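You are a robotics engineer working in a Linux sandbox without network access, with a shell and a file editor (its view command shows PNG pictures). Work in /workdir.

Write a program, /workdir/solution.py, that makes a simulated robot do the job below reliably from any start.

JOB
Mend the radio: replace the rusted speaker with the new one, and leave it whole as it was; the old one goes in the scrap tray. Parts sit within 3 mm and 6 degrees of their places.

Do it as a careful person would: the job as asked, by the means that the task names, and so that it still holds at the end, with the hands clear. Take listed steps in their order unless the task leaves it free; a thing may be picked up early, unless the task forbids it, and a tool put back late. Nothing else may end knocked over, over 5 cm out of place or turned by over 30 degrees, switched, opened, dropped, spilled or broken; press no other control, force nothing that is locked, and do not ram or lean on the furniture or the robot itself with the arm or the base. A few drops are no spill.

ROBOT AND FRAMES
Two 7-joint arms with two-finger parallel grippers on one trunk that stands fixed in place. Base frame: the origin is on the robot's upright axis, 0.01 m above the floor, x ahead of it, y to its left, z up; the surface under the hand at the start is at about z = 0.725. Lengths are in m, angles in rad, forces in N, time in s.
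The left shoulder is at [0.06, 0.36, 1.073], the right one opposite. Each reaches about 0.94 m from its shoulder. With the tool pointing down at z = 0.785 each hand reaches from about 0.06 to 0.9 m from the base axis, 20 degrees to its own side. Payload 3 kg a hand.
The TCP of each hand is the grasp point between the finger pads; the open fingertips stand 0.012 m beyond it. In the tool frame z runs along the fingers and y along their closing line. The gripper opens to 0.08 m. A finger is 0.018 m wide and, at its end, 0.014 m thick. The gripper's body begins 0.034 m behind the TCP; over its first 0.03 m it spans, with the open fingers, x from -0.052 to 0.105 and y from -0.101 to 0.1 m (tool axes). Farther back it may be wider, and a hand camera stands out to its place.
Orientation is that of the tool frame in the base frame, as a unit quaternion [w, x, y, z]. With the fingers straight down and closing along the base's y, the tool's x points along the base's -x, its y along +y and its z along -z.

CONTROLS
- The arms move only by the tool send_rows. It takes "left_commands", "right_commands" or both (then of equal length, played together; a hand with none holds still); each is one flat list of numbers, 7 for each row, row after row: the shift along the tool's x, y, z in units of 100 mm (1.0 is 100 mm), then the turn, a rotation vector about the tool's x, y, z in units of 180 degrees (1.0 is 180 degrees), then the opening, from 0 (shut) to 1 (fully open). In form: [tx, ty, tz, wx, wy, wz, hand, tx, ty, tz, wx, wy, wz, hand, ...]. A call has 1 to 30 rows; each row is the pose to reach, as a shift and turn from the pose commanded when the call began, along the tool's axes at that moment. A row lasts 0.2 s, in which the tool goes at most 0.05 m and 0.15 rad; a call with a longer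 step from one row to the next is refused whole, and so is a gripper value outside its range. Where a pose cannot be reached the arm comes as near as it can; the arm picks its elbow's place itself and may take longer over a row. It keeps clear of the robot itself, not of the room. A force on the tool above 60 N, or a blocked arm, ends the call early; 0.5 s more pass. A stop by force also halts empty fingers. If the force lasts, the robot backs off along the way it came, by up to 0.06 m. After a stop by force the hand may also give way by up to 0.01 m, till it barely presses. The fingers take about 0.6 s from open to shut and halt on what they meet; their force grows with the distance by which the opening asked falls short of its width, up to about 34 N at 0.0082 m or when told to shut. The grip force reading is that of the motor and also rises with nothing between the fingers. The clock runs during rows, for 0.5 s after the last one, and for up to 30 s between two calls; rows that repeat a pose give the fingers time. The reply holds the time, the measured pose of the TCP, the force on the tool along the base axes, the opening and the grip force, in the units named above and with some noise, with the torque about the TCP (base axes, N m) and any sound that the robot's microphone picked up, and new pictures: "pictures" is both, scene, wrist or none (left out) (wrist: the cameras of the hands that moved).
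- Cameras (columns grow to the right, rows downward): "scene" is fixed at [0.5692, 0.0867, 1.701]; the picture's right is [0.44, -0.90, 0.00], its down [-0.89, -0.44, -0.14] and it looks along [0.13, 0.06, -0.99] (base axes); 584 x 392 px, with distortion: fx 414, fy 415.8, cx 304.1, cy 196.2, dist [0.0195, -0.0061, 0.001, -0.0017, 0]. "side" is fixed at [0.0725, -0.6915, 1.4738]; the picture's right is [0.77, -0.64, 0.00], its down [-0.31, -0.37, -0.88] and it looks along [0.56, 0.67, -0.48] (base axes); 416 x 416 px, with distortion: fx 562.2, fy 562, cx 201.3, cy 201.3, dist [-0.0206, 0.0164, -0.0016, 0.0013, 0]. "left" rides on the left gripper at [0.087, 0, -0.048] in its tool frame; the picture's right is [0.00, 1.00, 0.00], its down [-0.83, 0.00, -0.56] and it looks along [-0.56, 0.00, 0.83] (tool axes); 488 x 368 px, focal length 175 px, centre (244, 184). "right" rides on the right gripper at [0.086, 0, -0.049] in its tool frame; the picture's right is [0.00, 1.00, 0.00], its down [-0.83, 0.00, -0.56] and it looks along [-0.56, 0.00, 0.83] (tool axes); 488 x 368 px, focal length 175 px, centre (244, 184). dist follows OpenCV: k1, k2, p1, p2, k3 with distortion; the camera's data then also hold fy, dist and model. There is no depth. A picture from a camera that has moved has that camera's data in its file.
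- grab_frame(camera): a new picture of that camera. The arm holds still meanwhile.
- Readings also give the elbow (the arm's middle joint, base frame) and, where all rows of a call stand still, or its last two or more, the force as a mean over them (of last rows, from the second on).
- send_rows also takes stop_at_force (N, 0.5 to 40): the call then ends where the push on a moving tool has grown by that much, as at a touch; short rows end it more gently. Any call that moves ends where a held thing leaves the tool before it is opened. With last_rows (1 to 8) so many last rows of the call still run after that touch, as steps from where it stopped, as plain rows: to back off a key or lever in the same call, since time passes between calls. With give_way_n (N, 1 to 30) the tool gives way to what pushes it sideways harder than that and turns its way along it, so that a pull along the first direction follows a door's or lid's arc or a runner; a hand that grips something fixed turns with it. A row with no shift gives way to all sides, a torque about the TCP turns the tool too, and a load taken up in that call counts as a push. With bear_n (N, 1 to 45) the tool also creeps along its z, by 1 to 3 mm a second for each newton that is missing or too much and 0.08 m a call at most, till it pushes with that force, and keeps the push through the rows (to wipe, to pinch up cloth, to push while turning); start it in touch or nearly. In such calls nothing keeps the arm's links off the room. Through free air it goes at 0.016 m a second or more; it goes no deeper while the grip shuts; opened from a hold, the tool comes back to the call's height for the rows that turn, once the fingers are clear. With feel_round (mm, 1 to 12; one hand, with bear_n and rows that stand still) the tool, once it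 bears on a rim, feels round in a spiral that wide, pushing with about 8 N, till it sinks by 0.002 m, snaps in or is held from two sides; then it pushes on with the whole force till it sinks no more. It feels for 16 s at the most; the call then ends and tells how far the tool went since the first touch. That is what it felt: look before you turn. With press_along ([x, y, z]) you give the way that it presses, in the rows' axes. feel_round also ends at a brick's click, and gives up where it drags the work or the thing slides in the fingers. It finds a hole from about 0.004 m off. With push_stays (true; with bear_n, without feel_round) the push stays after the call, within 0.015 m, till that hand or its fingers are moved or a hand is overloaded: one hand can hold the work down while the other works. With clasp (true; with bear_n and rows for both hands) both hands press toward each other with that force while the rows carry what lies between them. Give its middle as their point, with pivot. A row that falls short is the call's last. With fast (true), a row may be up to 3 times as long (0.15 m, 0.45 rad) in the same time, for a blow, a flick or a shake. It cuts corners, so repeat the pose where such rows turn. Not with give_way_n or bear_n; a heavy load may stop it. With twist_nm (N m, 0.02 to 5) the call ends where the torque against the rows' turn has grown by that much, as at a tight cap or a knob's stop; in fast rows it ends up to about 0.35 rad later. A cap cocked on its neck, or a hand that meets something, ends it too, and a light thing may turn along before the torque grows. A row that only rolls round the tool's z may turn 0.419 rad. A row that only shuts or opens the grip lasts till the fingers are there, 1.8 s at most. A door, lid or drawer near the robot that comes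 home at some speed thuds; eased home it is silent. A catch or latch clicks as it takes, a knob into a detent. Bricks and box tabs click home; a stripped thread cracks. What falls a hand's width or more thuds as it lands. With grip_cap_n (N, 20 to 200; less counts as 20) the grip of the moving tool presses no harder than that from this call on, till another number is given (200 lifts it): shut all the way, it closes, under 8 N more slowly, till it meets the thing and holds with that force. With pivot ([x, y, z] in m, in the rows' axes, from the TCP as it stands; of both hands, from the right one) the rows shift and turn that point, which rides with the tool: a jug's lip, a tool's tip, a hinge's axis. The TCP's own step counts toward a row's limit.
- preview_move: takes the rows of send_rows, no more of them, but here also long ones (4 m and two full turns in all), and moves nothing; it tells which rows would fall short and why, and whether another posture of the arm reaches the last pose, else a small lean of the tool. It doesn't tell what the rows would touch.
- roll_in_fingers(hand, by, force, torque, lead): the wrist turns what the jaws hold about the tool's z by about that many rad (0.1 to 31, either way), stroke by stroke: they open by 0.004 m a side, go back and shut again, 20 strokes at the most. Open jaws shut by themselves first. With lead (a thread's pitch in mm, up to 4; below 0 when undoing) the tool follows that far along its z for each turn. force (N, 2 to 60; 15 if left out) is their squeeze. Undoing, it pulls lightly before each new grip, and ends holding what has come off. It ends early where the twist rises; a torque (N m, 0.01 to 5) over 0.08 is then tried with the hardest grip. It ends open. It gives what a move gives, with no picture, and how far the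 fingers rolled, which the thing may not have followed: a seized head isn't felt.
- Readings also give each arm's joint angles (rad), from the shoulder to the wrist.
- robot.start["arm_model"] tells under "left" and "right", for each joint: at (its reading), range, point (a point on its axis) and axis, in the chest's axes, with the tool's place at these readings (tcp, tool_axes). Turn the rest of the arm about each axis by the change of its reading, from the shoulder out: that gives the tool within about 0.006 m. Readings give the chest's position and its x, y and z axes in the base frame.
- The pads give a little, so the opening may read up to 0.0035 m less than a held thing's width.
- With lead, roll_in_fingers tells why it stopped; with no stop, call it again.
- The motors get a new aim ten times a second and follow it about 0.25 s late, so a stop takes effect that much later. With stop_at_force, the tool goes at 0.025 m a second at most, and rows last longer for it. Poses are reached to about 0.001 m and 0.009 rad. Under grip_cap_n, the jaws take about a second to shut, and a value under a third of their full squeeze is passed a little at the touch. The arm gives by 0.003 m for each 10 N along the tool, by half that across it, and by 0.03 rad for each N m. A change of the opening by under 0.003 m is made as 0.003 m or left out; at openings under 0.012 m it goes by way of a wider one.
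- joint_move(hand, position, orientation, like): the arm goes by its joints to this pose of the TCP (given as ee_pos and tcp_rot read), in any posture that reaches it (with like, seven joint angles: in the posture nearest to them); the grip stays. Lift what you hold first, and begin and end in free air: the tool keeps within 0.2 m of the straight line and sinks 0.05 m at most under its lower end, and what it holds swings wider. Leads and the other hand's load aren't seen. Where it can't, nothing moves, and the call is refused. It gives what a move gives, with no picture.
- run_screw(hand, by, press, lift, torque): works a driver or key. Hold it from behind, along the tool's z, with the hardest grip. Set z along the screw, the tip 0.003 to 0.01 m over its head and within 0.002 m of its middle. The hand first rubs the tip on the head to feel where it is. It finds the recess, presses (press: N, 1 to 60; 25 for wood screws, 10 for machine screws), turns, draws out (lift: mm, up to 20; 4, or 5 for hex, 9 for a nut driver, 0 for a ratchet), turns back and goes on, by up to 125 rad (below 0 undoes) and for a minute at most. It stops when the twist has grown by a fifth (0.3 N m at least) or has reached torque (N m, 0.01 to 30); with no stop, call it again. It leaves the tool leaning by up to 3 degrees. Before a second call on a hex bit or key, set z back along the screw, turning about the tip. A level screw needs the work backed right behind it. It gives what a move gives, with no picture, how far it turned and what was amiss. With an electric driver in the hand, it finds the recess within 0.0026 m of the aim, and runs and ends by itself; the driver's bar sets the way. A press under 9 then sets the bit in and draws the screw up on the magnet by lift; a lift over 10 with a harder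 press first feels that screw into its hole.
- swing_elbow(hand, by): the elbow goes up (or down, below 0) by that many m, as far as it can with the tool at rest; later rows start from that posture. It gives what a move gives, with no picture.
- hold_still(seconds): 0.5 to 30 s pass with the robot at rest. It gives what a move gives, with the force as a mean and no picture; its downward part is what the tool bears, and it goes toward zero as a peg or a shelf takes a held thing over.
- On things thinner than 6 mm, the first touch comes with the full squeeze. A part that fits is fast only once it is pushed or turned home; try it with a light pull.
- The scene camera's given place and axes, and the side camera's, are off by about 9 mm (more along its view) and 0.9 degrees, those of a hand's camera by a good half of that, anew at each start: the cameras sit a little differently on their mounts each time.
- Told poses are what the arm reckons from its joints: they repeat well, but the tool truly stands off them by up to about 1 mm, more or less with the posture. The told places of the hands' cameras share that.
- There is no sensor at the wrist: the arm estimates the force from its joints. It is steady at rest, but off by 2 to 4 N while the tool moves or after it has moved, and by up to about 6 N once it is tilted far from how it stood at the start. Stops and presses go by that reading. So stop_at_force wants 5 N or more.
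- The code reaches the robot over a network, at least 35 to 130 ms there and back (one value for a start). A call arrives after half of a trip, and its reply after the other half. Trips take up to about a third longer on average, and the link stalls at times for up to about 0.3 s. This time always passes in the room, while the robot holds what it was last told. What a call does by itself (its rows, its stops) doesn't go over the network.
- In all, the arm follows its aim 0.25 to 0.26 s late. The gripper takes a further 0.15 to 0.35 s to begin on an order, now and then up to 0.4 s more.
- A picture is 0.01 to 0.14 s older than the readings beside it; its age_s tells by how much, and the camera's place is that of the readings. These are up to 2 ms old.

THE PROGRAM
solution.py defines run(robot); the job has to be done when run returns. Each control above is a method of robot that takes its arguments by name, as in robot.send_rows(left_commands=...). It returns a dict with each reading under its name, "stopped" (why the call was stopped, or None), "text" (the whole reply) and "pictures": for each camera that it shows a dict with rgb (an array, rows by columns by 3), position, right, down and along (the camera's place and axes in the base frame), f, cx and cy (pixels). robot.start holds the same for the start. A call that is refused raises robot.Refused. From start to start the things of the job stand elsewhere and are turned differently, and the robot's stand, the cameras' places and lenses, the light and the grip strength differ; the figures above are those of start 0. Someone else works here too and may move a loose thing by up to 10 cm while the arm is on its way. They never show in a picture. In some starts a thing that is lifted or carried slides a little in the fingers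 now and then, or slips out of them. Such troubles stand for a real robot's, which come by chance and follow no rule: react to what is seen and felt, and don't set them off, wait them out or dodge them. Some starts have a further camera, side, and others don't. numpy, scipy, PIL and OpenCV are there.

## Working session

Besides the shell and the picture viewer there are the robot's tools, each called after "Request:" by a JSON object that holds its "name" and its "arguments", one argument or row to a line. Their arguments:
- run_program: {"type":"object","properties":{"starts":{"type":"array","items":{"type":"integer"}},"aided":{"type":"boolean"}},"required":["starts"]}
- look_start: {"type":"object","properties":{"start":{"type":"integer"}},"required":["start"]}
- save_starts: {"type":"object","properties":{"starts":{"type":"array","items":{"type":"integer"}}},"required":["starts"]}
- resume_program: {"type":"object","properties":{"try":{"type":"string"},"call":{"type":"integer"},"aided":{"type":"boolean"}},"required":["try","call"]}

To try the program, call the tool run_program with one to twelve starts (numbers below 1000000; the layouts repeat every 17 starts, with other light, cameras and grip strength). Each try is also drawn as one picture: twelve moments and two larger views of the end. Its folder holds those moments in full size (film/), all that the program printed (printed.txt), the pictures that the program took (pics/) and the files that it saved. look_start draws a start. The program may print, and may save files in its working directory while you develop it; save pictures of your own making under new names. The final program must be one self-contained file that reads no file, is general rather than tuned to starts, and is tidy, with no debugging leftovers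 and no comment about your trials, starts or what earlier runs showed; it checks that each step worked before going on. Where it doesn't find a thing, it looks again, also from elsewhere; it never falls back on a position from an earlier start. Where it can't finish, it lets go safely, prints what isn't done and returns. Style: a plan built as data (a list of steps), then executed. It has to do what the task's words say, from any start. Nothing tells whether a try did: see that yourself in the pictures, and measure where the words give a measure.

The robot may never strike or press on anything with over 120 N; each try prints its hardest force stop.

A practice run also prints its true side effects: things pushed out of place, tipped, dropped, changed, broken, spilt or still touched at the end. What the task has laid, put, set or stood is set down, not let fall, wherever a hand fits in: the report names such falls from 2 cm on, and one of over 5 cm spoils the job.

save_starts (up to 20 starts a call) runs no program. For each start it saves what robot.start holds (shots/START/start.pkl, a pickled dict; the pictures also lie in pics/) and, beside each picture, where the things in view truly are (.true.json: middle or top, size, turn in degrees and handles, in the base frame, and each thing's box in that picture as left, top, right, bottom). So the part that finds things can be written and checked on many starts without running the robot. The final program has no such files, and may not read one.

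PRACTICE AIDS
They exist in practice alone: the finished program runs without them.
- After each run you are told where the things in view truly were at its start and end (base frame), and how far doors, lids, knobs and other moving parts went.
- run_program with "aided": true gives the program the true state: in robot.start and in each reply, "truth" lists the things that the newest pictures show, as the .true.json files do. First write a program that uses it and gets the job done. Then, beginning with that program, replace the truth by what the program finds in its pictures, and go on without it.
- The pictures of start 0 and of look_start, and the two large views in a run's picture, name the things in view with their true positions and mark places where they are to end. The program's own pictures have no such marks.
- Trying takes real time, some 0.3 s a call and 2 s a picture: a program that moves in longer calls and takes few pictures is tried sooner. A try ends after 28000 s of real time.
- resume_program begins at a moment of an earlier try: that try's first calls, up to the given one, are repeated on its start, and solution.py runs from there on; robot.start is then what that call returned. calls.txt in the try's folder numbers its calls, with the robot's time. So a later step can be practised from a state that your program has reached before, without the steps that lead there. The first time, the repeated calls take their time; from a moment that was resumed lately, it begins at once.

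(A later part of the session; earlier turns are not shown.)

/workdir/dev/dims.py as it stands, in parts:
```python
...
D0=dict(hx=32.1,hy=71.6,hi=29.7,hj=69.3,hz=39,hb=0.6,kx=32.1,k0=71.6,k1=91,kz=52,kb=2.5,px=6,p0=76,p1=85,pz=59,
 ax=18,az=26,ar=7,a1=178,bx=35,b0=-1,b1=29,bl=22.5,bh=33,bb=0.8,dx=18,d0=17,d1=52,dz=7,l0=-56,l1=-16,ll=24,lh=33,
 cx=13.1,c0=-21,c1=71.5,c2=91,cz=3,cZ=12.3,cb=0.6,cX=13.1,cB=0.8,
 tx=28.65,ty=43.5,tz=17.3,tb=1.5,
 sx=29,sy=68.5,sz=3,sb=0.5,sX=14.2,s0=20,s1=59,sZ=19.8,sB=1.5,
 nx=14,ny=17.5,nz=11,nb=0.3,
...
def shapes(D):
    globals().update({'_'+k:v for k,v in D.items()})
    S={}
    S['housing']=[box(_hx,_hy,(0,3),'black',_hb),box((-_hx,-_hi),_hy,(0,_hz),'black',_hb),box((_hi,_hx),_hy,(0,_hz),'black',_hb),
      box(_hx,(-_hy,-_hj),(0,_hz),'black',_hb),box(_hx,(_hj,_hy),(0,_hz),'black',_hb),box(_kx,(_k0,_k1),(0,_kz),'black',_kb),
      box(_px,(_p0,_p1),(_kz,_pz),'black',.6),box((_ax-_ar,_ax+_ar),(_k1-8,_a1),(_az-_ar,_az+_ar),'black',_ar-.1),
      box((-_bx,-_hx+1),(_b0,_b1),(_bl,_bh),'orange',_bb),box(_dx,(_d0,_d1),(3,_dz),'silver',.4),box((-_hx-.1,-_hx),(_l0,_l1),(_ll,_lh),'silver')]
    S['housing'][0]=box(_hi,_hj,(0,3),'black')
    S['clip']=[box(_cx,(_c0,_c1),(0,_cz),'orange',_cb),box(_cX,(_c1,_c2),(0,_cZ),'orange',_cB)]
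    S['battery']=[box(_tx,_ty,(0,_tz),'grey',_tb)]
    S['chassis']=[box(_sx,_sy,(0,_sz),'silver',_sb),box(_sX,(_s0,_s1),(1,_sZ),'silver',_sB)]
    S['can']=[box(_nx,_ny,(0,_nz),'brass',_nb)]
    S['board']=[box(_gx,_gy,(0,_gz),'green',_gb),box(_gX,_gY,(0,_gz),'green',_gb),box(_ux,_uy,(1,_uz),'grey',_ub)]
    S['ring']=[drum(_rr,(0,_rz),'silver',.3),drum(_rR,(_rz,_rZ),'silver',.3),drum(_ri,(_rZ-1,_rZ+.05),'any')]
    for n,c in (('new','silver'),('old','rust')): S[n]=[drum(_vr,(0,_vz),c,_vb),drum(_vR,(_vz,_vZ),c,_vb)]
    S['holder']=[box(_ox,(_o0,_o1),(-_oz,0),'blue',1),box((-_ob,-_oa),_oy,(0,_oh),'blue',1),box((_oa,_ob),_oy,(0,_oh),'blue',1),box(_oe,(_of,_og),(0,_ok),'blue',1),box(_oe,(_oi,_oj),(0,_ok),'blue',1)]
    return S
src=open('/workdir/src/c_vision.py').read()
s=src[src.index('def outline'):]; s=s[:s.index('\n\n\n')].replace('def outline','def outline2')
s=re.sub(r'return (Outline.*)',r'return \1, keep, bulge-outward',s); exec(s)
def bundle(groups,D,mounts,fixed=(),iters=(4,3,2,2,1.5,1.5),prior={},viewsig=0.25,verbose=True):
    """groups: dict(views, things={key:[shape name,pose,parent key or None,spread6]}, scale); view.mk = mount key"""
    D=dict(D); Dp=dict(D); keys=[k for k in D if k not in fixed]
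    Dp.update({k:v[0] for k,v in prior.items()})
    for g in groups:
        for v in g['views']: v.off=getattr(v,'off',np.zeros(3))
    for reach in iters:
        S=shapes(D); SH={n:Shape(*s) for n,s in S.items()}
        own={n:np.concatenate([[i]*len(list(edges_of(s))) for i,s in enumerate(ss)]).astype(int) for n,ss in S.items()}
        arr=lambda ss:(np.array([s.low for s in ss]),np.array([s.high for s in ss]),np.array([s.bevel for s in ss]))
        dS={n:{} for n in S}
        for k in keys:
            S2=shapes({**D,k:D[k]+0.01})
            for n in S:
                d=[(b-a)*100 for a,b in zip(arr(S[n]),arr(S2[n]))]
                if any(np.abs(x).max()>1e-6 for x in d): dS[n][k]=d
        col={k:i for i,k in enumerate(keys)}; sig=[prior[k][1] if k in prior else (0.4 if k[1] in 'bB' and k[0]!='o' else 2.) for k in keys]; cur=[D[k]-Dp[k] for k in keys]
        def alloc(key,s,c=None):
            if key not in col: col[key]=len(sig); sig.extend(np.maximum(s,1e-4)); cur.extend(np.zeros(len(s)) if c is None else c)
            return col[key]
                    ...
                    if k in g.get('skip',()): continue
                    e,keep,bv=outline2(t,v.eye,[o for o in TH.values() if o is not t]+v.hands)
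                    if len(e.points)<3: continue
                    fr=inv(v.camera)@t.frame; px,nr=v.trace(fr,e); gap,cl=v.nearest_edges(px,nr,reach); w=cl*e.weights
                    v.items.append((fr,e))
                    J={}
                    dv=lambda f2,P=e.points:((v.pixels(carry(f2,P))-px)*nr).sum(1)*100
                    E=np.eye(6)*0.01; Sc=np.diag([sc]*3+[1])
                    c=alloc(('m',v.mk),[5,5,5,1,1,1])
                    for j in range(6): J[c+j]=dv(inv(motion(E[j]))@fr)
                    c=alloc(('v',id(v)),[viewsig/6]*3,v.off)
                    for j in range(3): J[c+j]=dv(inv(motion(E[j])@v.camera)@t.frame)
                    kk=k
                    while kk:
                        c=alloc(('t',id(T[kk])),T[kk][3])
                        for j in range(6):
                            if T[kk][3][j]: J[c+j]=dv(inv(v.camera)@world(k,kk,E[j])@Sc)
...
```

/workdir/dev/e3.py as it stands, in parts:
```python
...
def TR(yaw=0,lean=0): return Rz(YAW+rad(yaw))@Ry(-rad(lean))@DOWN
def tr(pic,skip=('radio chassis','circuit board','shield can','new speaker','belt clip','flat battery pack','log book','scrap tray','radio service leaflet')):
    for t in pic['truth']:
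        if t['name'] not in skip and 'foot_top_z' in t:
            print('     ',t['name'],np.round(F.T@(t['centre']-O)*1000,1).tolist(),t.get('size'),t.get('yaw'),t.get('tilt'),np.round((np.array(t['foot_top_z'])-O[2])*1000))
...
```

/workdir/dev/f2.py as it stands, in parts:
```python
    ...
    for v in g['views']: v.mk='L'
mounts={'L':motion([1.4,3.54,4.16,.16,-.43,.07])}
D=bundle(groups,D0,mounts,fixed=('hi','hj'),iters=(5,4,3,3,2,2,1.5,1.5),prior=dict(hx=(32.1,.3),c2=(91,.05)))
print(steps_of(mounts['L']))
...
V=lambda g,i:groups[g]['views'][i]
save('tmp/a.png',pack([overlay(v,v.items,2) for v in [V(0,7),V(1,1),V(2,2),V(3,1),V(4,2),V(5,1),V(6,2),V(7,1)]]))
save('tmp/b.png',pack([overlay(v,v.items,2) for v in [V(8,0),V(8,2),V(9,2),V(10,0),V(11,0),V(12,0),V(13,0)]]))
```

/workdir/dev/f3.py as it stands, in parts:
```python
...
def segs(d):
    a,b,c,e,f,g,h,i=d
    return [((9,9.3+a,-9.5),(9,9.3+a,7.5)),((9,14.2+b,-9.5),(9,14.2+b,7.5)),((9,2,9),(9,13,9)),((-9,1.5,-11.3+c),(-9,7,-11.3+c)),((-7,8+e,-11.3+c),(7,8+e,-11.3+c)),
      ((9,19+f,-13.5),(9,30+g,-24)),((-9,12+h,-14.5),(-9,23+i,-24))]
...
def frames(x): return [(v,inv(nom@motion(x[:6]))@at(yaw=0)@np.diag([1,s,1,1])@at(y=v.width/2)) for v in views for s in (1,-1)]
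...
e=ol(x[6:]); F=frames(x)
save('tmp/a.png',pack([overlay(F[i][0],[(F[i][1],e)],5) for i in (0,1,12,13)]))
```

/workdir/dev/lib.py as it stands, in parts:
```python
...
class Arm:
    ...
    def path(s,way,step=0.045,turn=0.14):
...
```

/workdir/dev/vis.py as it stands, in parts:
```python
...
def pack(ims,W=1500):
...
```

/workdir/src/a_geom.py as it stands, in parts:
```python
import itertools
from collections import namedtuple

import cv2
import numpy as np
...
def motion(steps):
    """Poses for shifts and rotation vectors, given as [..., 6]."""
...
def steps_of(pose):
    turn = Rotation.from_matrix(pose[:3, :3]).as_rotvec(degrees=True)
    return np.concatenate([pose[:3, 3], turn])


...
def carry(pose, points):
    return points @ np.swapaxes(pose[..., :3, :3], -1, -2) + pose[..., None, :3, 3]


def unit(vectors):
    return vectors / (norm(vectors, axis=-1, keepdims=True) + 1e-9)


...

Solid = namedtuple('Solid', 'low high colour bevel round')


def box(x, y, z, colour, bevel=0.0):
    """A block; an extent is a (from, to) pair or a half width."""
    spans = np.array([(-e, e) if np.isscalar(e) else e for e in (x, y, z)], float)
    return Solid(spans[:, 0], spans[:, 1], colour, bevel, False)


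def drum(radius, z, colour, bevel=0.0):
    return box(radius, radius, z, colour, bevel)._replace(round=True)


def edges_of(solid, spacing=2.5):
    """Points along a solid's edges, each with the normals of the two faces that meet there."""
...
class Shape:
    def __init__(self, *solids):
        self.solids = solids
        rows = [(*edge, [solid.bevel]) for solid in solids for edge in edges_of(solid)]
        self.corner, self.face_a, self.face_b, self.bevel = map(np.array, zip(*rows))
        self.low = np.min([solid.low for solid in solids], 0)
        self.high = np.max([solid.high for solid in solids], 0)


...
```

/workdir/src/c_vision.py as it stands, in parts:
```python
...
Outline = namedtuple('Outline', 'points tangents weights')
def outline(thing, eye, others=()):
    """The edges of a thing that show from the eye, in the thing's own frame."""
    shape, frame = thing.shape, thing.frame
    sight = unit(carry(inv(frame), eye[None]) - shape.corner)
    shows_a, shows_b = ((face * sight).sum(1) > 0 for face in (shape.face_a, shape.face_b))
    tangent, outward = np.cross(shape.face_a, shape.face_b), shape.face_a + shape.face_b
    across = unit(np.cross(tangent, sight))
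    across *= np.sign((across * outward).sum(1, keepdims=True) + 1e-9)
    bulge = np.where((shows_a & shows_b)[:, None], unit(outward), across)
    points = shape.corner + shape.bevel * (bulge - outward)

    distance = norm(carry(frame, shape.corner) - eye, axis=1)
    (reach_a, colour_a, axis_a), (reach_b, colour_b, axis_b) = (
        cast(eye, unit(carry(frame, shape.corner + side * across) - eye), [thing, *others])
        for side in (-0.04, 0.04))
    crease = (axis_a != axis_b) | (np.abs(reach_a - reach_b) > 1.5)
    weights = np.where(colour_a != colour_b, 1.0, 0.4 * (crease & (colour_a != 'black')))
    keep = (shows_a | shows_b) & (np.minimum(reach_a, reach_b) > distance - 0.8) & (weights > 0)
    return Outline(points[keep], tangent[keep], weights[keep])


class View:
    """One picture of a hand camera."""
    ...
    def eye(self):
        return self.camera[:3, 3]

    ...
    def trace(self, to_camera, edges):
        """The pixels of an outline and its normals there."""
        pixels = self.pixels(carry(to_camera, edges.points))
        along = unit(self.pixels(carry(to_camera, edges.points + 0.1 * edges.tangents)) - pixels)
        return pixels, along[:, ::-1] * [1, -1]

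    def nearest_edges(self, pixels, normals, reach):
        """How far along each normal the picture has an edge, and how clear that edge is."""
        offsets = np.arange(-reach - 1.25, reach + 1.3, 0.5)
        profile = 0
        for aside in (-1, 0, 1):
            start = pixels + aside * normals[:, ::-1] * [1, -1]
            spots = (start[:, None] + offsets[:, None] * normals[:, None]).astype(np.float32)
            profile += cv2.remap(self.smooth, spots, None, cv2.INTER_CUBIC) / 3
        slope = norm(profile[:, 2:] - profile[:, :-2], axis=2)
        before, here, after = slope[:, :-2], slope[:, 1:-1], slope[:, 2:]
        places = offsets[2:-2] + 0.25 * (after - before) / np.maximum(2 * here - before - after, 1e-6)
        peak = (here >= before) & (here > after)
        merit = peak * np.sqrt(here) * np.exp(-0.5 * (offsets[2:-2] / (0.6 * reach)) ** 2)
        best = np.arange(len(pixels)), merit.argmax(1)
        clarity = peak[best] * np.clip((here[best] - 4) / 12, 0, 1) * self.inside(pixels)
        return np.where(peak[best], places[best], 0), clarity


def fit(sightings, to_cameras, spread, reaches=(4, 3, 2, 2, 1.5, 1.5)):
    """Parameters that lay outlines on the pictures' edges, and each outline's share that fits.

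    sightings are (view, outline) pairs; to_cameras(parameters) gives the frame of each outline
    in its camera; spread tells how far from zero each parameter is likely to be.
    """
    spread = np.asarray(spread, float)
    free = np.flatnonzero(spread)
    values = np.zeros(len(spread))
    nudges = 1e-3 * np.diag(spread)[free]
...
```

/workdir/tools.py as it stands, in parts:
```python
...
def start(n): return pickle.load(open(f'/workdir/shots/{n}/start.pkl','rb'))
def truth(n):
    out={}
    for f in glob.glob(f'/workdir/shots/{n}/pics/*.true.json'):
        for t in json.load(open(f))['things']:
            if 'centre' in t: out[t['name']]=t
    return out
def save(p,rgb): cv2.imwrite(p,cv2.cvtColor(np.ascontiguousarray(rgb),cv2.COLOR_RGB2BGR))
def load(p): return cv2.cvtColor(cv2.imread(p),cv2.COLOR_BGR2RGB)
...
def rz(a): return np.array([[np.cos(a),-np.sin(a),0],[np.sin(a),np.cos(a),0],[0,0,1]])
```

View /workdir/tmp/a.png

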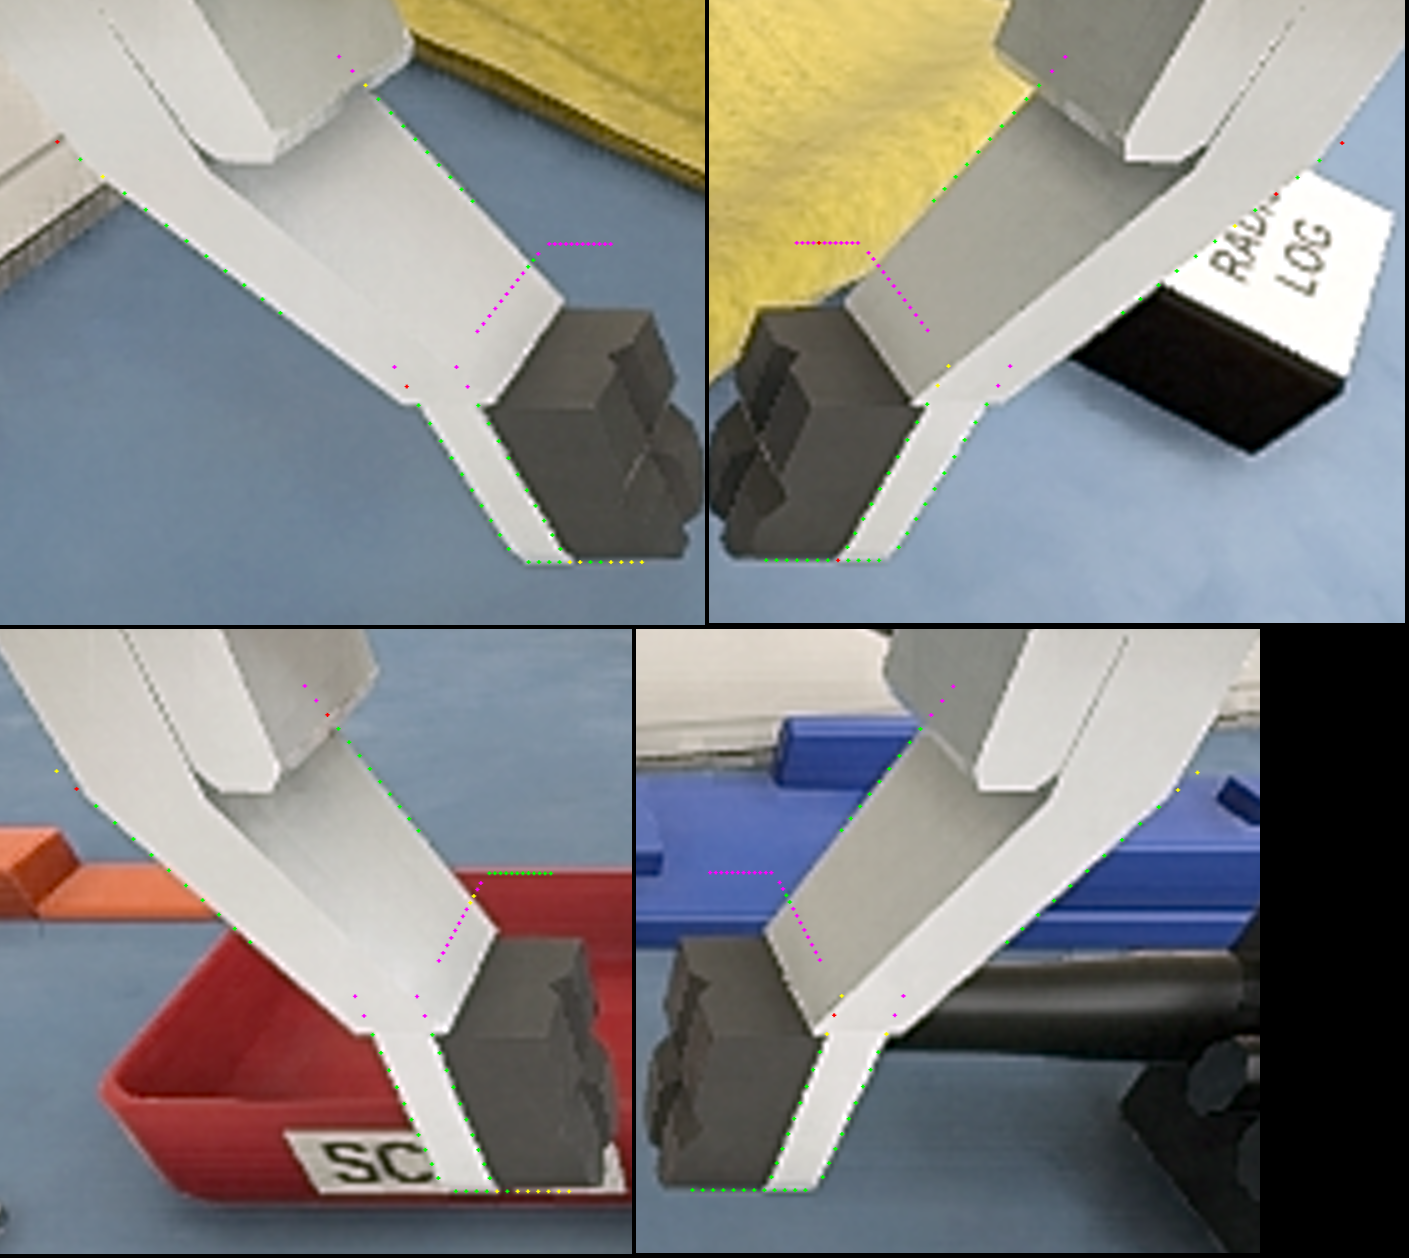

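```bash
cd /workdir; python3 - <<'EOF'
s=open('dev/f3.py').read()
a=s.index('    return [((9,9.3+a'); b=s.index('def ol')
s=s[:a]+'''    return [((9,9.2+a,-5),(9,9.2+a,7.5)),((9,14.1+b,-5),(9,14.1+b,7.5)),((9,1,9),(9,13,9)),((-9,1,-6+c),(-9,7,-6+c)),((-7,8.5+e,-6+c),(7,8.5+e,-6+c)),
      ((9,16.5+f,-8),(9,25+g,-21)),((-9,10+h,-8),(-9,16+i,-22))]
'''+s[b:]
s=s.replace("for i in (0,1,12,13)","for i in (0,13)").replace("e)],5)","e)],4)")
open('dev/f3.py','w').write(s)
s=open('src/a_geom.py').read()
s=s.replace('''        rows = [(*edge, [solid.bevel]) for solid in solids for edge in edges_of(solid)]
''','''        rows = [(corner, a, b, [solid.bevel]) for solid in solids for corner, a, b in edges_of(solid)
                if solid.colour not in MIRRORING or solid.high[2] - solid.low[2] > 5 or a[2] + b[2] > 0]
''').replace('''Solid = namedtuple('Solid', 'low high colour bevel round')
''','''Solid = namedtuple('Solid', 'low high colour bevel round')
MIRRORING = ('silver', 'rust')  # of a thin metal plate, only the top face stands out
''')
open('src/a_geom.py','w').write(s)
s=open('src/c_vision.py').read()
s=s.replace("0.4 * (crease & (colour_a != 'black'))","0.4 * crease")
open('src/c_vision.py','w').write(s)
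s=open('dev/dims.py').read()
s=s.replace("box(_dx,(_d0,_d1),(3,_dz),'silver',.4)","box(_dx,(_d0,_d1),(_dz-2,_dz),'silver')").replace("box((-_bx,-_hx+1)","box((-_bx,-_hx+.5)")
s=s.replace("S['housing'][0]=box(_hi,_hj,(0,3),'black')","S['housing'][0]=box(_hi+1,_hj+1,(0.5,3),'black'); del S['housing'][4]")
s=s.replace("box((-_hx,-_hi),_hy,","box((-_hx,-_hi),(-_hy,_k0+3),").replace("box((_hi,_hx),_hy,","box((_hi,_hx),(-_hy,_k0+3),").replace("(_k1-8,_a1)","(_k1+12,_a1)")
open('dev/dims.py','w').write(s)
s=open('dev/f2.py').read()
s=s.replace("D=bundle(groups,D0,mounts,fixed=('hi','hj'),iters=(5,4,3,3,2,2,1.5,1.5),prior=dict(hx=(32.1,.3),c2=(91,.05)))",
"""D0.update(hx=31.7,kx=31.7,k0=69.7,kb=3,ax=18.3,az=27,ar=6.1,bx=34.5,b0=0,b1=30,bl=24.5,bh=34.2,dx=19.9,d0=18.8,d1=56,dz=8.6,l0=-57.9,l1=-15.9,ll=22,lh=32.5,c0=-20.5,c1=70.8,tb=2.5,s1=57,ny=17,gX=22.3,gy=60.8,oy=50.3,o0=-107.4,o1=107.4,ok=6.4,oe=25.3,of=-84.5,oj=104.7,vR=11.1)
D=bundle(groups,D0,mounts,fixed=('sz','rz','vz','oz'),iters=(3,2,2,2,1.5,1.5,1.5),prior=dict(c2=(91,.05),tz=(17.3,.1),tb=(2.5,1)),mountsig=[.02,.02,.02,1,1,1])""")
s=s.replace("1.4,3.54,4.16,.16,-.43,.07","0.47,3.42,5.45,.14,-.06,-.06").replace("733.3","732.6").replace("741.5","740.7").replace("737.3","736.6")
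s=s.replace("[V(0,7),V(1,1),V(2,2),V(3,1),V(4,2),V(5,1),V(6,2),V(7,1)]","[V(2,2),V(3,1),V(4,2),V(5,1),V(2,0),V(3,0),V(5,0),V(6,0)]")
open('dev/f2.py','w').write(s)
s=open('dev/dims.py').read()
s=s.replace("viewsig=0.25,","viewsig=0.25,mountsig=[5,5,5,1,1,1],").replace("alloc(('m',v.mk),[5,5,5,1,1,1])","alloc(('m',v.mk),mountsig)")
open('dev/dims.py','w').write(s)
EOF
python3 dev/f3.py | tail -2; python3 dev/f2.py | cut -c1-1500 | tail -18
```

```text
[ 0.37  3.48  5.65  0.14  0.01 -0.07 -0.11 -0.09  0.08 -0.1  -0.08  0.12 -1.39 -0.12] 0.15698719583115817
[0.04 0.01 0.04 0.   0.02 0.01 0.02 0.02 0.02 0.02 0.02 0.03 0.02 0.02]Traceback (most recent call last):
  File "/workdir/dev/f2.py", line 21, in <module>
    D=bundle(groups,D0,mounts,fixed=('sz','rz','vz','oz'),iters=(3,2,2,2,1.5,1.5,1.5),prior=dict(c2=(91,.05),tz=(17.3,.1),tb=(2.5,1)),mountsig=[.02,.02,.02,1,1,1])
  File "/workdir/dev/dims.py", line 86, in bundle
    n=T[k][0]; sh=SH[n]; o=own[n][keep]; rnd=np.array([s.round for s in S[n]])[o]
                           ~~~~~~^^^^^^
IndexError: boolean index did not match indexed array along axis 0; size of axis is 1652 but size of corresponding boolean axis is 1586
```

```bash
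cd /workdir; sed -i 's/\[i\]\*len(list(edges_of(s)))/[i]*len(Shape(s).corner)/' dev/dims.py; sed -i 's/0.47,3.42,5.45,.14,-.06,-.06/0.37,3.48,5.65,.14,0.01,-.07/' dev/f2.py; python3 dev/f3.py >/dev/null; cp tmp/a.png tmp/c.png; python3 dev/f2.py | cut -c1-1500 | tail -18;  python3 -c "
import sys; sys.path.insert(0,'dev')
from vis import *
save('tmp/a.png',pack([load('tmp/a.png'),load('tmp/c.png')]))"
```

```text
reach 1.5 rms 0.282 n 12398
reach 1.5 rms 0.281 n 12394
hx=31.50(0.04)  hy=71.37(0.17)  hi=28.86(0.05)  hj=69.96(0.19)  hz=38.38(0.12)  hb=2.55(0.18)  kx=31.74(0.06)  k0=69.74(0.17)  k1=91.32(0.17)  kz=51.69(0.13)  kb=2.97(0.20)  px=5.81(0.15)  p0=76.75(0.22)  p1=84.61(0.22)  pz=58.99(0.24)  ax=18.65(0.08)  az=26.76(0.16)  ar=6.13(0.04)  bx=34.38(0.09)  b0=-0.13(0.23)  b1=30.05(0.24)  bl=24.59(0.26)  bh=34.25(0.24)  bb=0.74(0.34)  dx=19.89(0.09)  d0=18.27(0.21)  d1=55.97(0.19)  dz=8.39(0.27)  l0=-56.76(0.29)  l1=-15.51(0.21)  ll=23.73(0.24)  lh=33.20(0.17)  cx=13.03(0.07)  c0=-20.35(0.17)  c1=70.85(0.19)  cz=2.58(0.20)  cZ=11.47(0.19)  cb=0.46(0.27)  cX=13.13(0.09)  cB=0.98(0.29)  tx=29.10(0.06)  ty=44.07(0.08)  tz=17.21(0.09)  tb=3.17(0.23)  sx=29.16(0.08)  sy=68.79(0.12)  sb=0.40(0.30)  sX=14.03(0.09)  s0=20.19(0.15)  s1=57.20(0.16)  sZ=19.96(0.18)  sB=1.54(0.33)  nx=13.81(0.08)  ny=16.89(0.09)  nz=10.58(0.32)  nb=0.00(0.29)  gx=28.40(0.10)  gy=61.00(0.17)  gX=22.39(0.15)  gY=68.20(0.13)  gz=2.01(0.30)  gb=0.10(0.35)  ux=11.15(0.14)  uy=14.32(0.12)  uz=10.67(0.33)  ub=0.81(0.37)  rr=20.38(0.05)  rR=15.05(0.06)  rZ=10.80(0.16)  ri=11.73(0.05)  vr=20.27(0.06)  vR=11.03(0.10)  vZ=12.31(0.19)  vb=0.11(0.23)  ox=45.12(0.04)  o0=-107.23(0.13)  o1=107.34(0.13)  oa=32.86(0.08)  ob=44.51(0.05)  oy=50.44(0.11)  oh=13.87(0.11)  oe=25.33(0.14)  of=-84.55(0.17)  og=-72.40(0.17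)  oi=92.40(0.17)  oj=104.78(0.17)  ok=6.07(0.17)
[ 0.39  3.39  5.76  0.16 -0.01 -0.17]
{'h': [783.03, 222.19, 740.83, -2.44], 'clip': [0.22, 0.17, 52.59, -0.06], 'battery': [0.13, -24.33, 34.67, 0.03], 'chassis': [0.5, -0.17, 31.97, 0.13], 'holder': [783.23, 222.04, 740.54, -2.48]} 0.08189558688074002
{'holder': [783.23, 222.04, 740.54, -2.48]} 0.03965643287463655
{'h': [632.82, 149.15, 732.94, -2.65], 'battery': [0.38, -24.92, 33.99, -0.16], 'chassis': [0.34, -0.29, 32.06, -0.09]} 0.044810865800783445
{'h': [634.39, 149.38, 732.52, -2.98], 'chassis': [0.41, -0.38, 31.88, 0.09]} 0.03321550006727236
{'h': [635.41, 150.61, 732.68, -2.34], 'can': [-0.23, -0.17, 19.44, 0.28], 'board': [-0.12, -0.34, 16.73, 0.19]} 0.03279511925085323
{'h': [635.62, 150.48, 732.66, -2.33], 'board': [-0.09, 0.67, 16.53, 0.1]} 0.015984343098717203
{'h': [635.56, 152.2, 732.62, -2.49], 'ring': [0.11, -31.54, 5.57, 0.0], 'old': [0.52, -31.68, 3.06, 0.0]} 0.025168736114568713
{'h': [636.46, 149.51, 732.67, -2.03], 'new': [679.44, -20.04, 733.02, -2.5], 'bt': [596.36, -33.87, 732.42, -2.88], 'holder': [783.23, 222.04, 740.54, -2.48]} 0.062294668476514915
{'can': [596.41, 383.26, 733.28, -2.37], 'old': [607.96, 452.0, 732.96, -2.5], 'ring': [694.99, 448.38, 735.39, -2.5], 'ch': [625.32, 603.17, 733.07, -2.61]} 0.055079185162694104
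{'new': [679.44, -20.04, 733.02, -2.5], 'bt': [596.36, -33.87, 732.42, -2.88]} 0.02225040789759069
{'cl': [780.66, 511.63, 733.01, -2.46]} 1.4912150771560407e-05
{'bd': [723.7, 718.34, 731.8, -2.37]} 3.3886276121052333e-05
{'ch': [625.32, 603.17, 733.07, -2.61]} 0.01669896500286295
{'can': [596.41, 383.26, 733.28, -2.37]} 0.004895693701188774
```

View /workdir/tmp/a.png

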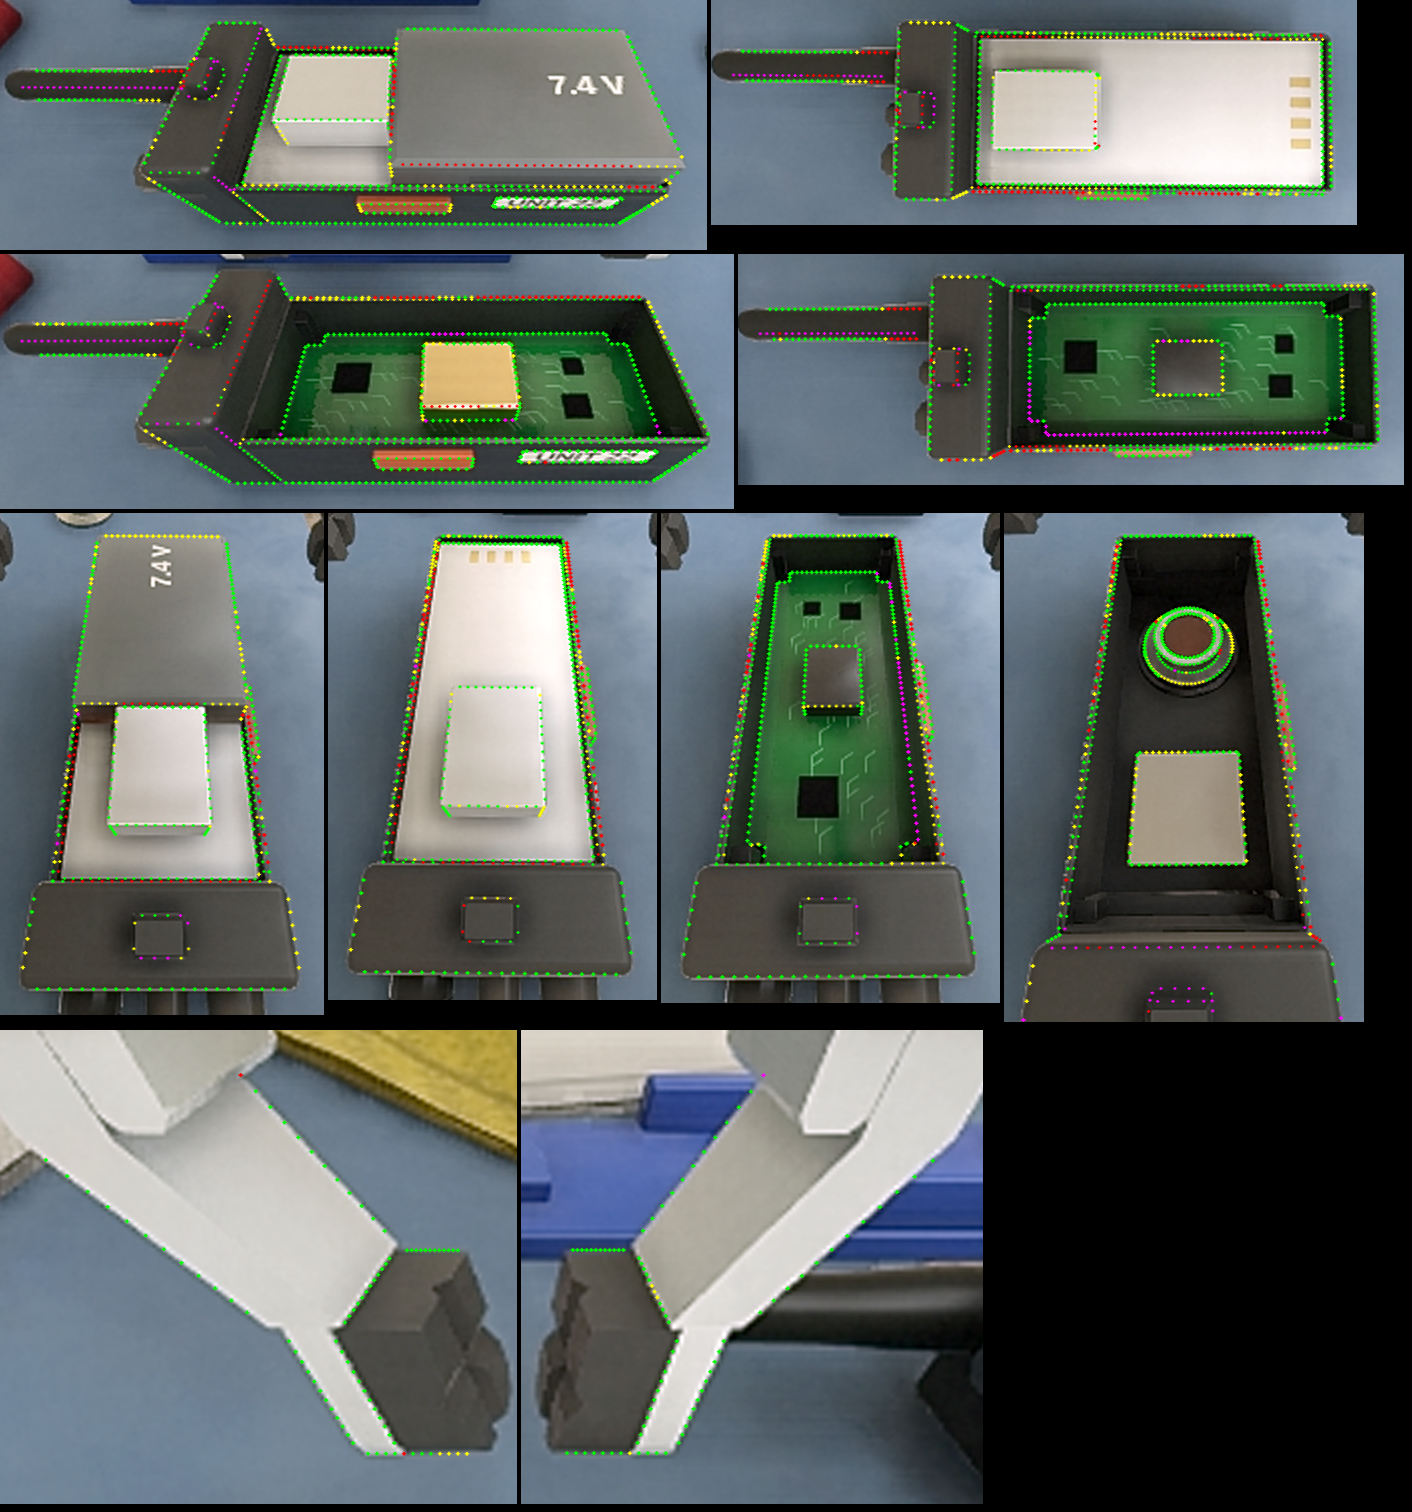

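```bash
cd /workdir/src
cat > b_shapes.py <<'EOF'
# The radio's frame: x across it, y toward the antenna, z up from under the middle of its cavity.
# These are its proportions; its size is measured.
HOUSING = Shape(
    box(30.5, 70.5, (0.5, 3), 'black'),
    box((-31.6, -30), (-71.4, 73), (0, 38.4), 'black', 1.2),
    box((30, 31.6), (-71.4, 73), (0, 38.4), 'black', 1.2),
    box(31.6, (-71.4, -70), (0, 38.4), 'black', 1.2),
    box(31.7, (69.7, 91.3), (0, 51.8), 'black', 3),
    box(5.8, (76.7, 84.6), (51.8, 59), 'black', 0.6),
    box((12.5, 24.7), (103, 178), (20.6, 32.8), 'black', 6),
    box((-34.4, -31), (-0.1, 30), (24.6, 34.3), 'orange', 0.7),
    box(19.9, (18.3, 56), (6.4, 8.4), 'silver'),
    box((-31.7, -31.6), (-56.8, -15.5), (23.7, 33.2), 'silver'))
CLIP = Shape(
    box(13.05, (-55.7, 35.5), (0, 2.8), 'orange', 0.5),
    box(13.1, (35.5, 55.7), (0, 11.8), 'orange', 1))
BATTERY = Shape(box(29.1, 44, (0, 17.3), 'grey', 3.1))
CHASSIS = Shape(
    box(29.15, 68.8, (0, 3), 'silver', 0.4),
    box(14, (20.2, 57.2), (1, 20), 'silver', 1.5))
CAN = Shape(box(13.8, 16.9, (0, 10.8), 'brass'))
BOARD = Shape(
    box(28.4, 61, (0, 2), 'green'),
    box(22.4, 68.2, (0, 2), 'green'),
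    box(11.15, 14.3, (1, 10.7), 'black', 0.8))
RING = Shape(
    drum(20.4, (0, 1.8), 'silver', 0.3),
    drum(15.05, (1.8, 9.6), 'silver', 0.3),
    drum(11.7, (9.55, 9.65), 'any'))
NEW_SPEAKER, OLD_SPEAKER = (Shape(drum(20.3, (0, 4), colour), drum(11, (4, 12.5), colour))
                            for colour in ('silver', 'rust'))
HOLDER = Shape(
    box(45.1, 107.3, (-8, 0), 'blue', 1),
    box((-44.5, -32.9), 50.4, (0, 13.9), 'blue', 1),
    box((32.9, 44.5), 50.4, (0, 13.9), 'blue', 1),
    box(25.3, (-84.5, -72.4), (0, 6.1), 'blue', 1),
    box(25.3, (92.4, 104.8), (0, 6.1), 'blue', 1))

# One finger in the tool's frame, y counted from its pad: what it hides, and its sharp edges.
FINGER = Shape(
    box(10, (-1, 15.5), (-8, 10), 'hand'),
    box(10, (7, 22), (-15, -5), 'hand'),
    box(10, (10, 28), (-23, -14), 'hand'),
    box(12, (6, 32), (-40, -22), 'hand'))
FINGER_EDGES = [
    ((9, 9.1, -5), (9, 9.1, 7.5)), ((9, 14, -5), (9, 14, 7.5)), ((9, 1, 9), (9, 13, 9)),
    ((-9, 1, -5.9), (-9, 7, -5.9)), ((-7, 8.4, -5.9), (7, 8.4, -5.9)),
    ((9, 16.4, -8), (9, 25.1, -21)), ((-9, 8.6, -8), (-9, 15.35, -21))]


EOF
python3 - <<'EOF'
s=open('c_vision.py').read()
s=s.replace('''    def nearest_edges(self''','''    def read(self, maps, layers, pixels):
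        """Values of a stack of maps at pixels; outside the picture, those of its border."""
        column, row = np.moveaxis(np.clip(pixels + 0.5, 0, np.array(maps.shape[:0:-1]) - 1), -1, 0)
        return maps[layers, row.astype(int), column.astype(int)]

    @cached_property
    def edge_maps(self):
        """For eight directions: how much each pixel looks like an edge with that normal."""
        soft = cv2.GaussianBlur(self.rgb, (0, 0), 0.9)
        down, right = np.gradient(soft, axis=(0, 1))
        slopes = np.array([norm(np.cos(a) * right + np.sin(a) * down, axis=2)
                           for a in np.arange(8) * np.pi / 8])
        clear = np.maximum(slopes - 1.5 * np.roll(slopes, 4, 0), 0)
        return np.array([cv2.GaussianBlur(layer / (layer + 5), (0, 0), 0.8) for layer in clear])

    def edge_score(self, to_cameras, edges):
        """How well an outline lies on edges, for each of many similar frames."""
        normals = self.trace(to_cameras[len(to_cameras) // 2], edges)[1]
        layers = np.round(np.arctan2(normals[:, 1], normals[:, 0]) * 8 / np.pi).astype(int) % 8
        pixels = self.pixels(carry(to_cameras, edges.points))
        return self.read(self.edge_maps, layers, pixels) @ edges.weights / (edges.weights.sum() + 1)

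    def nearest_edges(self''')
s+='''def lattice(*spans):
    """All motions with shifts and turns within these (range, step) pairs; None holds one still."""
    axes = [np.arange(-(span[0] // span[1]), span[0] // span[1] + 1) * span[1] if span else [0]
            for span in spans]
    return motion(list(itertools.product(*axes)))


def finger_outline(width):
    points = np.concatenate([np.linspace(a, b, 12) for a, b in FINGER_EDGES]) + [0, width / 2, 0]
    tangents = np.repeat([unit(np.subtract(b, a)) for a, b in FINGER_EDGES], 12, 0)
    both = [np.concatenate([values, values * [1, -1, 1]]) for values in (points, tangents)]
    return Outline(*both, np.ones(2 * len(points)))


'''
open('c_vision.py','w').write(s)
s=open('a_geom.py').read()
s=s.replace("from collections import namedtuple\n","from collections import namedtuple\nfrom functools import cached_property\n")
open('a_geom.py','w').write(s)
EOF
cd /workdir; cat > dev/f4.py <<'EOF'
from vis import *
import time
ims=[]
for n in range(34):
    s=start(n); p=s['pictures']['left']; v=View(p,(200,200,200))
    q=s['left_tcp_rot']; tool=np.eye(4); tool[:3,:3]=Rotation.from_quat(q,scalar_first=True).as_matrix(); tool[:3,3]=np.array(s['left_ee_pos'])*1000
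    e=finger_outline(s['left_grip_width']*1000); base=inv(v.told)@tool
    t0=time.time()
    L=lattice((14,1),(14,1),(25,1.25),None,None,None); sc=v.edge_score(L@base,e); m=L[sc.argmax()]
    x,sh=fit([(v,e)],lambda x:[motion(x)@m@base],[3,3,3,.05,.5,.5],(3,2,1.5,1.5))
    mount=inv(motion(x)@m); v.camera=v.told@mount
    P=np.array([(9,sg*(40+y),z) for sg in(1,-1) for y,z in [(11.5,-3),(11.5,0),(11.5,3),(11.5,6),(15,-10),(18,-14),(20,-17)]])
    px=v.pixels(carry(inv(v.camera)@tool,P)).round().astype(int); white=np.median(p['rgb'][px[:,1],px[:,0]],0)
    T={}; 
    for k in (n%17,n%17+17): T.update(truth(k))
    def col(name,dx,dy,top=True):
        t=T[name]; c=np.array(t['centre'])*1000; c[2]=t['foot_top_z'][1 if top else 0]*1000; c+=rz(np.radians(t['yaw']+90))@[dx,dy,0]
        u=v.pixels(carry(inv(v.camera),c[None]))[0].round().astype(int); c=np.median(p['rgb'][u[1]-1:u[1]+2,u[0]-1:u[0]+2].reshape(-1,3),0)/white
        h=cv2.cvtColor(c[None,None].astype(np.float32),cv2.COLOR_RGB2HSV)[0,0]; return '%3.0f %.2f %.2f'%tuple(h)
    print('%2d'%n,steps_of(mount).round(1),'%.2f %.2f'%(sc.max(),sh[0]),white.astype(int),'|',col('scrap tray',0,120,0),'|',col('scrap tray',0,0),'|',col('belt clip',0,45),'|',col('flat battery pack',-15,-20),'|',col('new speaker',0,0))
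print(time.time()-t0)
EOF
python3 dev/f4.py
```

```text
 0 [ 1.5  9.2 -3.9 -0.   0.1  0.3] 0.64 0.96 [219 215 195] | 206 0.35 0.47 |   1 0.68 0.58 |  19 0.76 0.93 | 130 0.04 0.54 |  49 0.11 0.85
 1 [ 1.8  5.6 -2.9  0.  -0.1 -0. ] 0.75 0.99 [188 187 175] | 196 0.28 0.55 |   1 0.72 0.70 |  21 0.74 0.91 |  92 0.02 0.54 |  43 0.10 0.89
 2 [-1.9  0.1 -8.  -0.  -0.1 -0. ] 0.70 0.96 [172 174 167] | 201 0.29 0.47 | 360 0.70 0.56 |  18 0.81 0.92 | 141 0.03 0.57 |  33 0.11 0.93
 3 [ 6.  -3.4 -5.6  0.  -0.3 -0.7] 0.59 0.96 [192 196 180] | 212 0.34 0.70 |   7 0.74 0.57 |  17 0.73 1.02 | 116 0.02 0.56 |  35 0.10 0.94
 4 [  1.2   6.8 -10.3   0.   -0.1  -0.3] 0.73 0.94 [205 167 157] | 211 0.36 0.65 | 357 0.79 0.65 |  16 0.76 0.95 | 180 0.01 0.53 |  64 0.06 1.04
 5 [ 0.8  3.6  5.8  0.  -0.   0. ] 0.68 0.99 [178 187 164] | 212 0.37 0.63 |   0 0.77 0.66 |  16 0.79 0.97 |  50 0.15 0.24 |  42 0.12 1.00
 6 [ 3.6  2.3 -0.   0.   0.  -0.1] 0.71 0.99 [196 188 183] | 201 0.33 0.53 |   7 0.76 0.63 |  21 0.71 1.00 | 196 0.04 0.61 |  42 0.06 1.01
 7 [ 3.1  5.3  3.3 -0.   0.1 -0.3] 0.68 0.97 [203 208 191] | 209 0.38 0.52 |   6 0.70 0.57 |  20 0.68 0.84 | 155 0.02 0.49 | 207 0.03 0.89
 8 [ 4.3  4.  -4.3  0.  -0.1  0. ] 0.76 0.96 [217 219 199] | 210 0.35 0.53 | 357 0.74 0.60 |  21 0.81 0.85 | 108 0.04 0.52 |  33 0.09 0.84
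 9 [ 2.8  1.9 -7.5  0.  -0.  -0.4] 0.73 0.94 [182 169 149] | 212 0.35 0.52 |   1 0.76 0.61 |  20 0.89 0.95 |  41 0.13 0.34 |  45 0.08 0.94
10 [1.3 1.8 6.6 0.  0.2 0.7] 0.59 0.96 [179 178 166] | 209 0.40 0.55 | 358 0.72 0.56 |  15 0.77 1.01 | 165 0.03 0.53 |  33 0.09 0.90
11 [ 3.7  0.4 -1.1  0.  -0.2 -0.3] 0.71 0.96 [207 187 176] | 212 0.37 0.56 |   6 0.78 0.60 |  21 0.81 0.92 | 162 0.02 0.55 |  43 0.08 0.89
12 [ 4.   3.6 16.2  0.   0.1  0.5] 0.59 0.95 [185 192 166] | 207 0.37 0.53 |   6 0.74 0.64 |  15 0.72 0.90 |  70 0.01 0.54 |  36 0.09 0.89
13 [1.6 2.4 0.9 0.  0.1 0.5] 0.69 0.95 [201 192 191] | 216 0.34 0.55 | 360 0.71 0.61 |  16 0.70 0.92 | 178 0.04 0.57 |  58 0.04 0.98
14 [ 2.8  2.7 -1.7  0.  -0.1  0.1] 0.61 0.91 [190 173 158] | 210 0.40 0.48 |   6 0.84 0.58 |  23 0.90 0.97 | 169 0.04 0.54 |  38 0.11 0.85
15 [-1.5  2.  -7.9 -0.  -0.2  0.2] 0.76 0.98 [182 185 167] | 200 0.29 0.55 | 356 0.75 0.59 |   7 0.54 0.85 |  49 0.09 0.24 |  36 0.07 0.88
16 [ 4.9  2.  -6.8  0.  -0.1  0. ] 0.70 0.97 [185 174 162] | 213 0.34 0.44 | 356 0.69 0.49 |  17 0.72 0.84 |  81 0.01 0.51 |  34 0.06 0.86
17 [ -0.9  -0.4 -11.6  -0.   -0.1  -0. ] 0.69 0.95 [183 162 153] | 201 0.34 0.60 |   6 0.81 0.68 |  15 0.75 1.04 |  88 0.04 0.56 |  43 0.10 0.86
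18 [5.1 4.6 0.1 0.  0.2 0.6] 0.64 0.94 [165 161 167] | 195 0.35 0.50 | 360 0.75 0.57 |  15 0.75 1.02 | 242 0.01 0.57 |  41 0.11 0.88
19 [-3.2  1.8 -5.8  0.  -0.2 -0.3] 0.70 0.97 [218 216 230] | 215 0.33 0.56 | 359 0.70 0.65 |  19 0.70 0.98 | 148 0.02 0.59 |  37 0.06 0.88
20 [ 1.9 -0.1 13.  -0.   0.1  0.3] 0.64 0.95 [220 223 194] | 195 0.28 0.45 |  10 0.82 0.64 |  24 0.80 1.00 |  69 0.06 0.41 |  47 0.09 1.00
21 [ 6.4 -1.3 -0.6  0.  -0.3 -0.3] 0.69 0.99 [201 217 204] | 203 0.35 0.60 |   4 0.77 0.61 |  21 0.82 0.97 |  54 0.14 0.15 |  39 0.11 0.88
22 [ 3.8  1.7 -1.7  0.   0.2  0.5] 0.66 0.99 [233 215 195] | 201 0.33 0.60 |   8 0.81 0.67 |  23 0.89 1.05 | 192 0.04 0.54 |  45 0.10 0.89
23 [ 1.8  4.9 -2.8  0.   0.1  0.4] 0.73 0.98 [167 187 187] | 194 0.30 0.58 |   2 0.70 0.61 |  20 0.77 1.00 | 162 0.04 0.57 |  47 0.09 1.00
24 [ 3.7  0.2 -1.2  0.   0.   0.1] 0.75 0.97 [254 228 203] | 210 0.32 0.44 |   9 0.80 0.63 |  18 0.75 0.95 |  37 0.03 0.59 |  39 0.08 0.90
25 [ 0.7  6.9 -0.  -0.   0.1  0.3] 0.74 0.98 [200 212 191] | 207 0.28 0.58 | 359 0.69 0.57 |  21 0.74 0.85 |  57 0.12 0.28 |  45 0.08 0.90
26 [  2.8   4.  -11.4   0.    0.3   0.4] 0.74 0.95 [198 181 187] | 201 0.29 0.55 | 357 0.72 0.59 |  18 0.75 0.90 | 216 0.01 0.49 |  39 0.09 0.88
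27 [ 0.3  2.5 -6.   0.   0.3  0.7] 0.71 1.00 [217 198 167] | 216 0.38 0.61 |   7 0.79 0.72 |  23 0.87 0.98 | 149 0.02 0.61 |  38 0.08 0.98
28 [  4.4   5.  -10.6   0.   -0.1  -0.1] 0.80 1.00 [199 189 179] | 133 0.03 0.27 | 356 0.70 0.56 |   9 0.51 0.85 |  71 0.01 0.59 |  50 0.07 0.87
29 [ -1.2  -0.8 -12.2   0.    0.1   0. ] 0.76 0.98 [192 179 175] | 216 0.39 0.59 | 357 0.70 0.59 |  22 0.86 0.95 | 166 0.03 0.54 |  40 0.10 0.86
30 [ 0.4  5.6 -3.6  0.  -0.3 -0.3] 0.71 0.98 [171 166 163] | 204 0.32 0.68 |   6 0.76 0.67 |  25 0.85 1.07 | 149 0.03 0.61 |  35 0.02 0.96
31 [ 6.   2.1 -2.4  0.  -0.1 -0.1] 0.76 0.96 [217 207 172] | 205 0.36 0.66 |   3 0.74 0.59 |  17 0.76 0.96 | 136 0.01 0.57 |  38 0.10 0.87
32 [ 6.   3.6 -2.6  0.  -0.1 -0.1] 0.70 0.95 [196 198 190] | 201 0.36 0.53 | 357 0.66 0.59 |  14 0.69 0.97 | 163 0.02 0.52 |  44 0.10 0.94
33 [ 0.9  6.   3.   0.  -0.4 -0.3] 0.72 0.99 [255 249 250] | 217 0.32 0.52 |   4 0.77 0.67 |  21 0.83 0.99 |   5 0.04 0.58 |  29 0.10 1.00
0.2982635498046875
```

```bash
cd /workdir; grep -h -E "TEXT|STOP" runs/*/printed.txt | sed 's/[0-9.]\+/N/g' | sort | uniq -c | sort -rn | cut -c1-420 | head -20; tail -5 runs/021*/calls.txt | cut -c1-300
```

```text
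     21   TEXT ['stops so far: N, the hardest at N N']
      8   STOP stopped in row N (left hand): the force on the tool changed by as much as was asked; the commanded pose now lies on the row's line, as far along as the tool got
      7   TEXT ['left hand out of reach, approached as far as the arm can: row N (row N: the arm is stretched; short by N m and N rad)']
      4   STOP stopped in row N (right hand): the force on the tool changed by as much as was asked; the commanded pose now lies on the row's line, as far along as the tool got
      3   TEXT ['heard: snap']
      3   TEXT ['heard: pop']
      2   TEXT ['left hand out of reach, approached as far as the arm can: row N (row N: the arm is stretched; short by N m and N rad)', 'stops so far: N, the hardest at N N']
      1   STOP stopped in row N (left hand): the force on the tool passed its limit at N N (the readings are from after the stop); the commanded pose is now the measured one
      1   STOP stopped in row N (left hand): the force on the tool changed by as much as was asked (hand on the other arm); the commanded pose now lies on the row's line, as far along as the tool got
318 397.2 s grab_frame
319 399.1 s send_rows
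320 399.2 s grab_frame
321 401.6 s send_rows
322 401.8 s grab_frame
```

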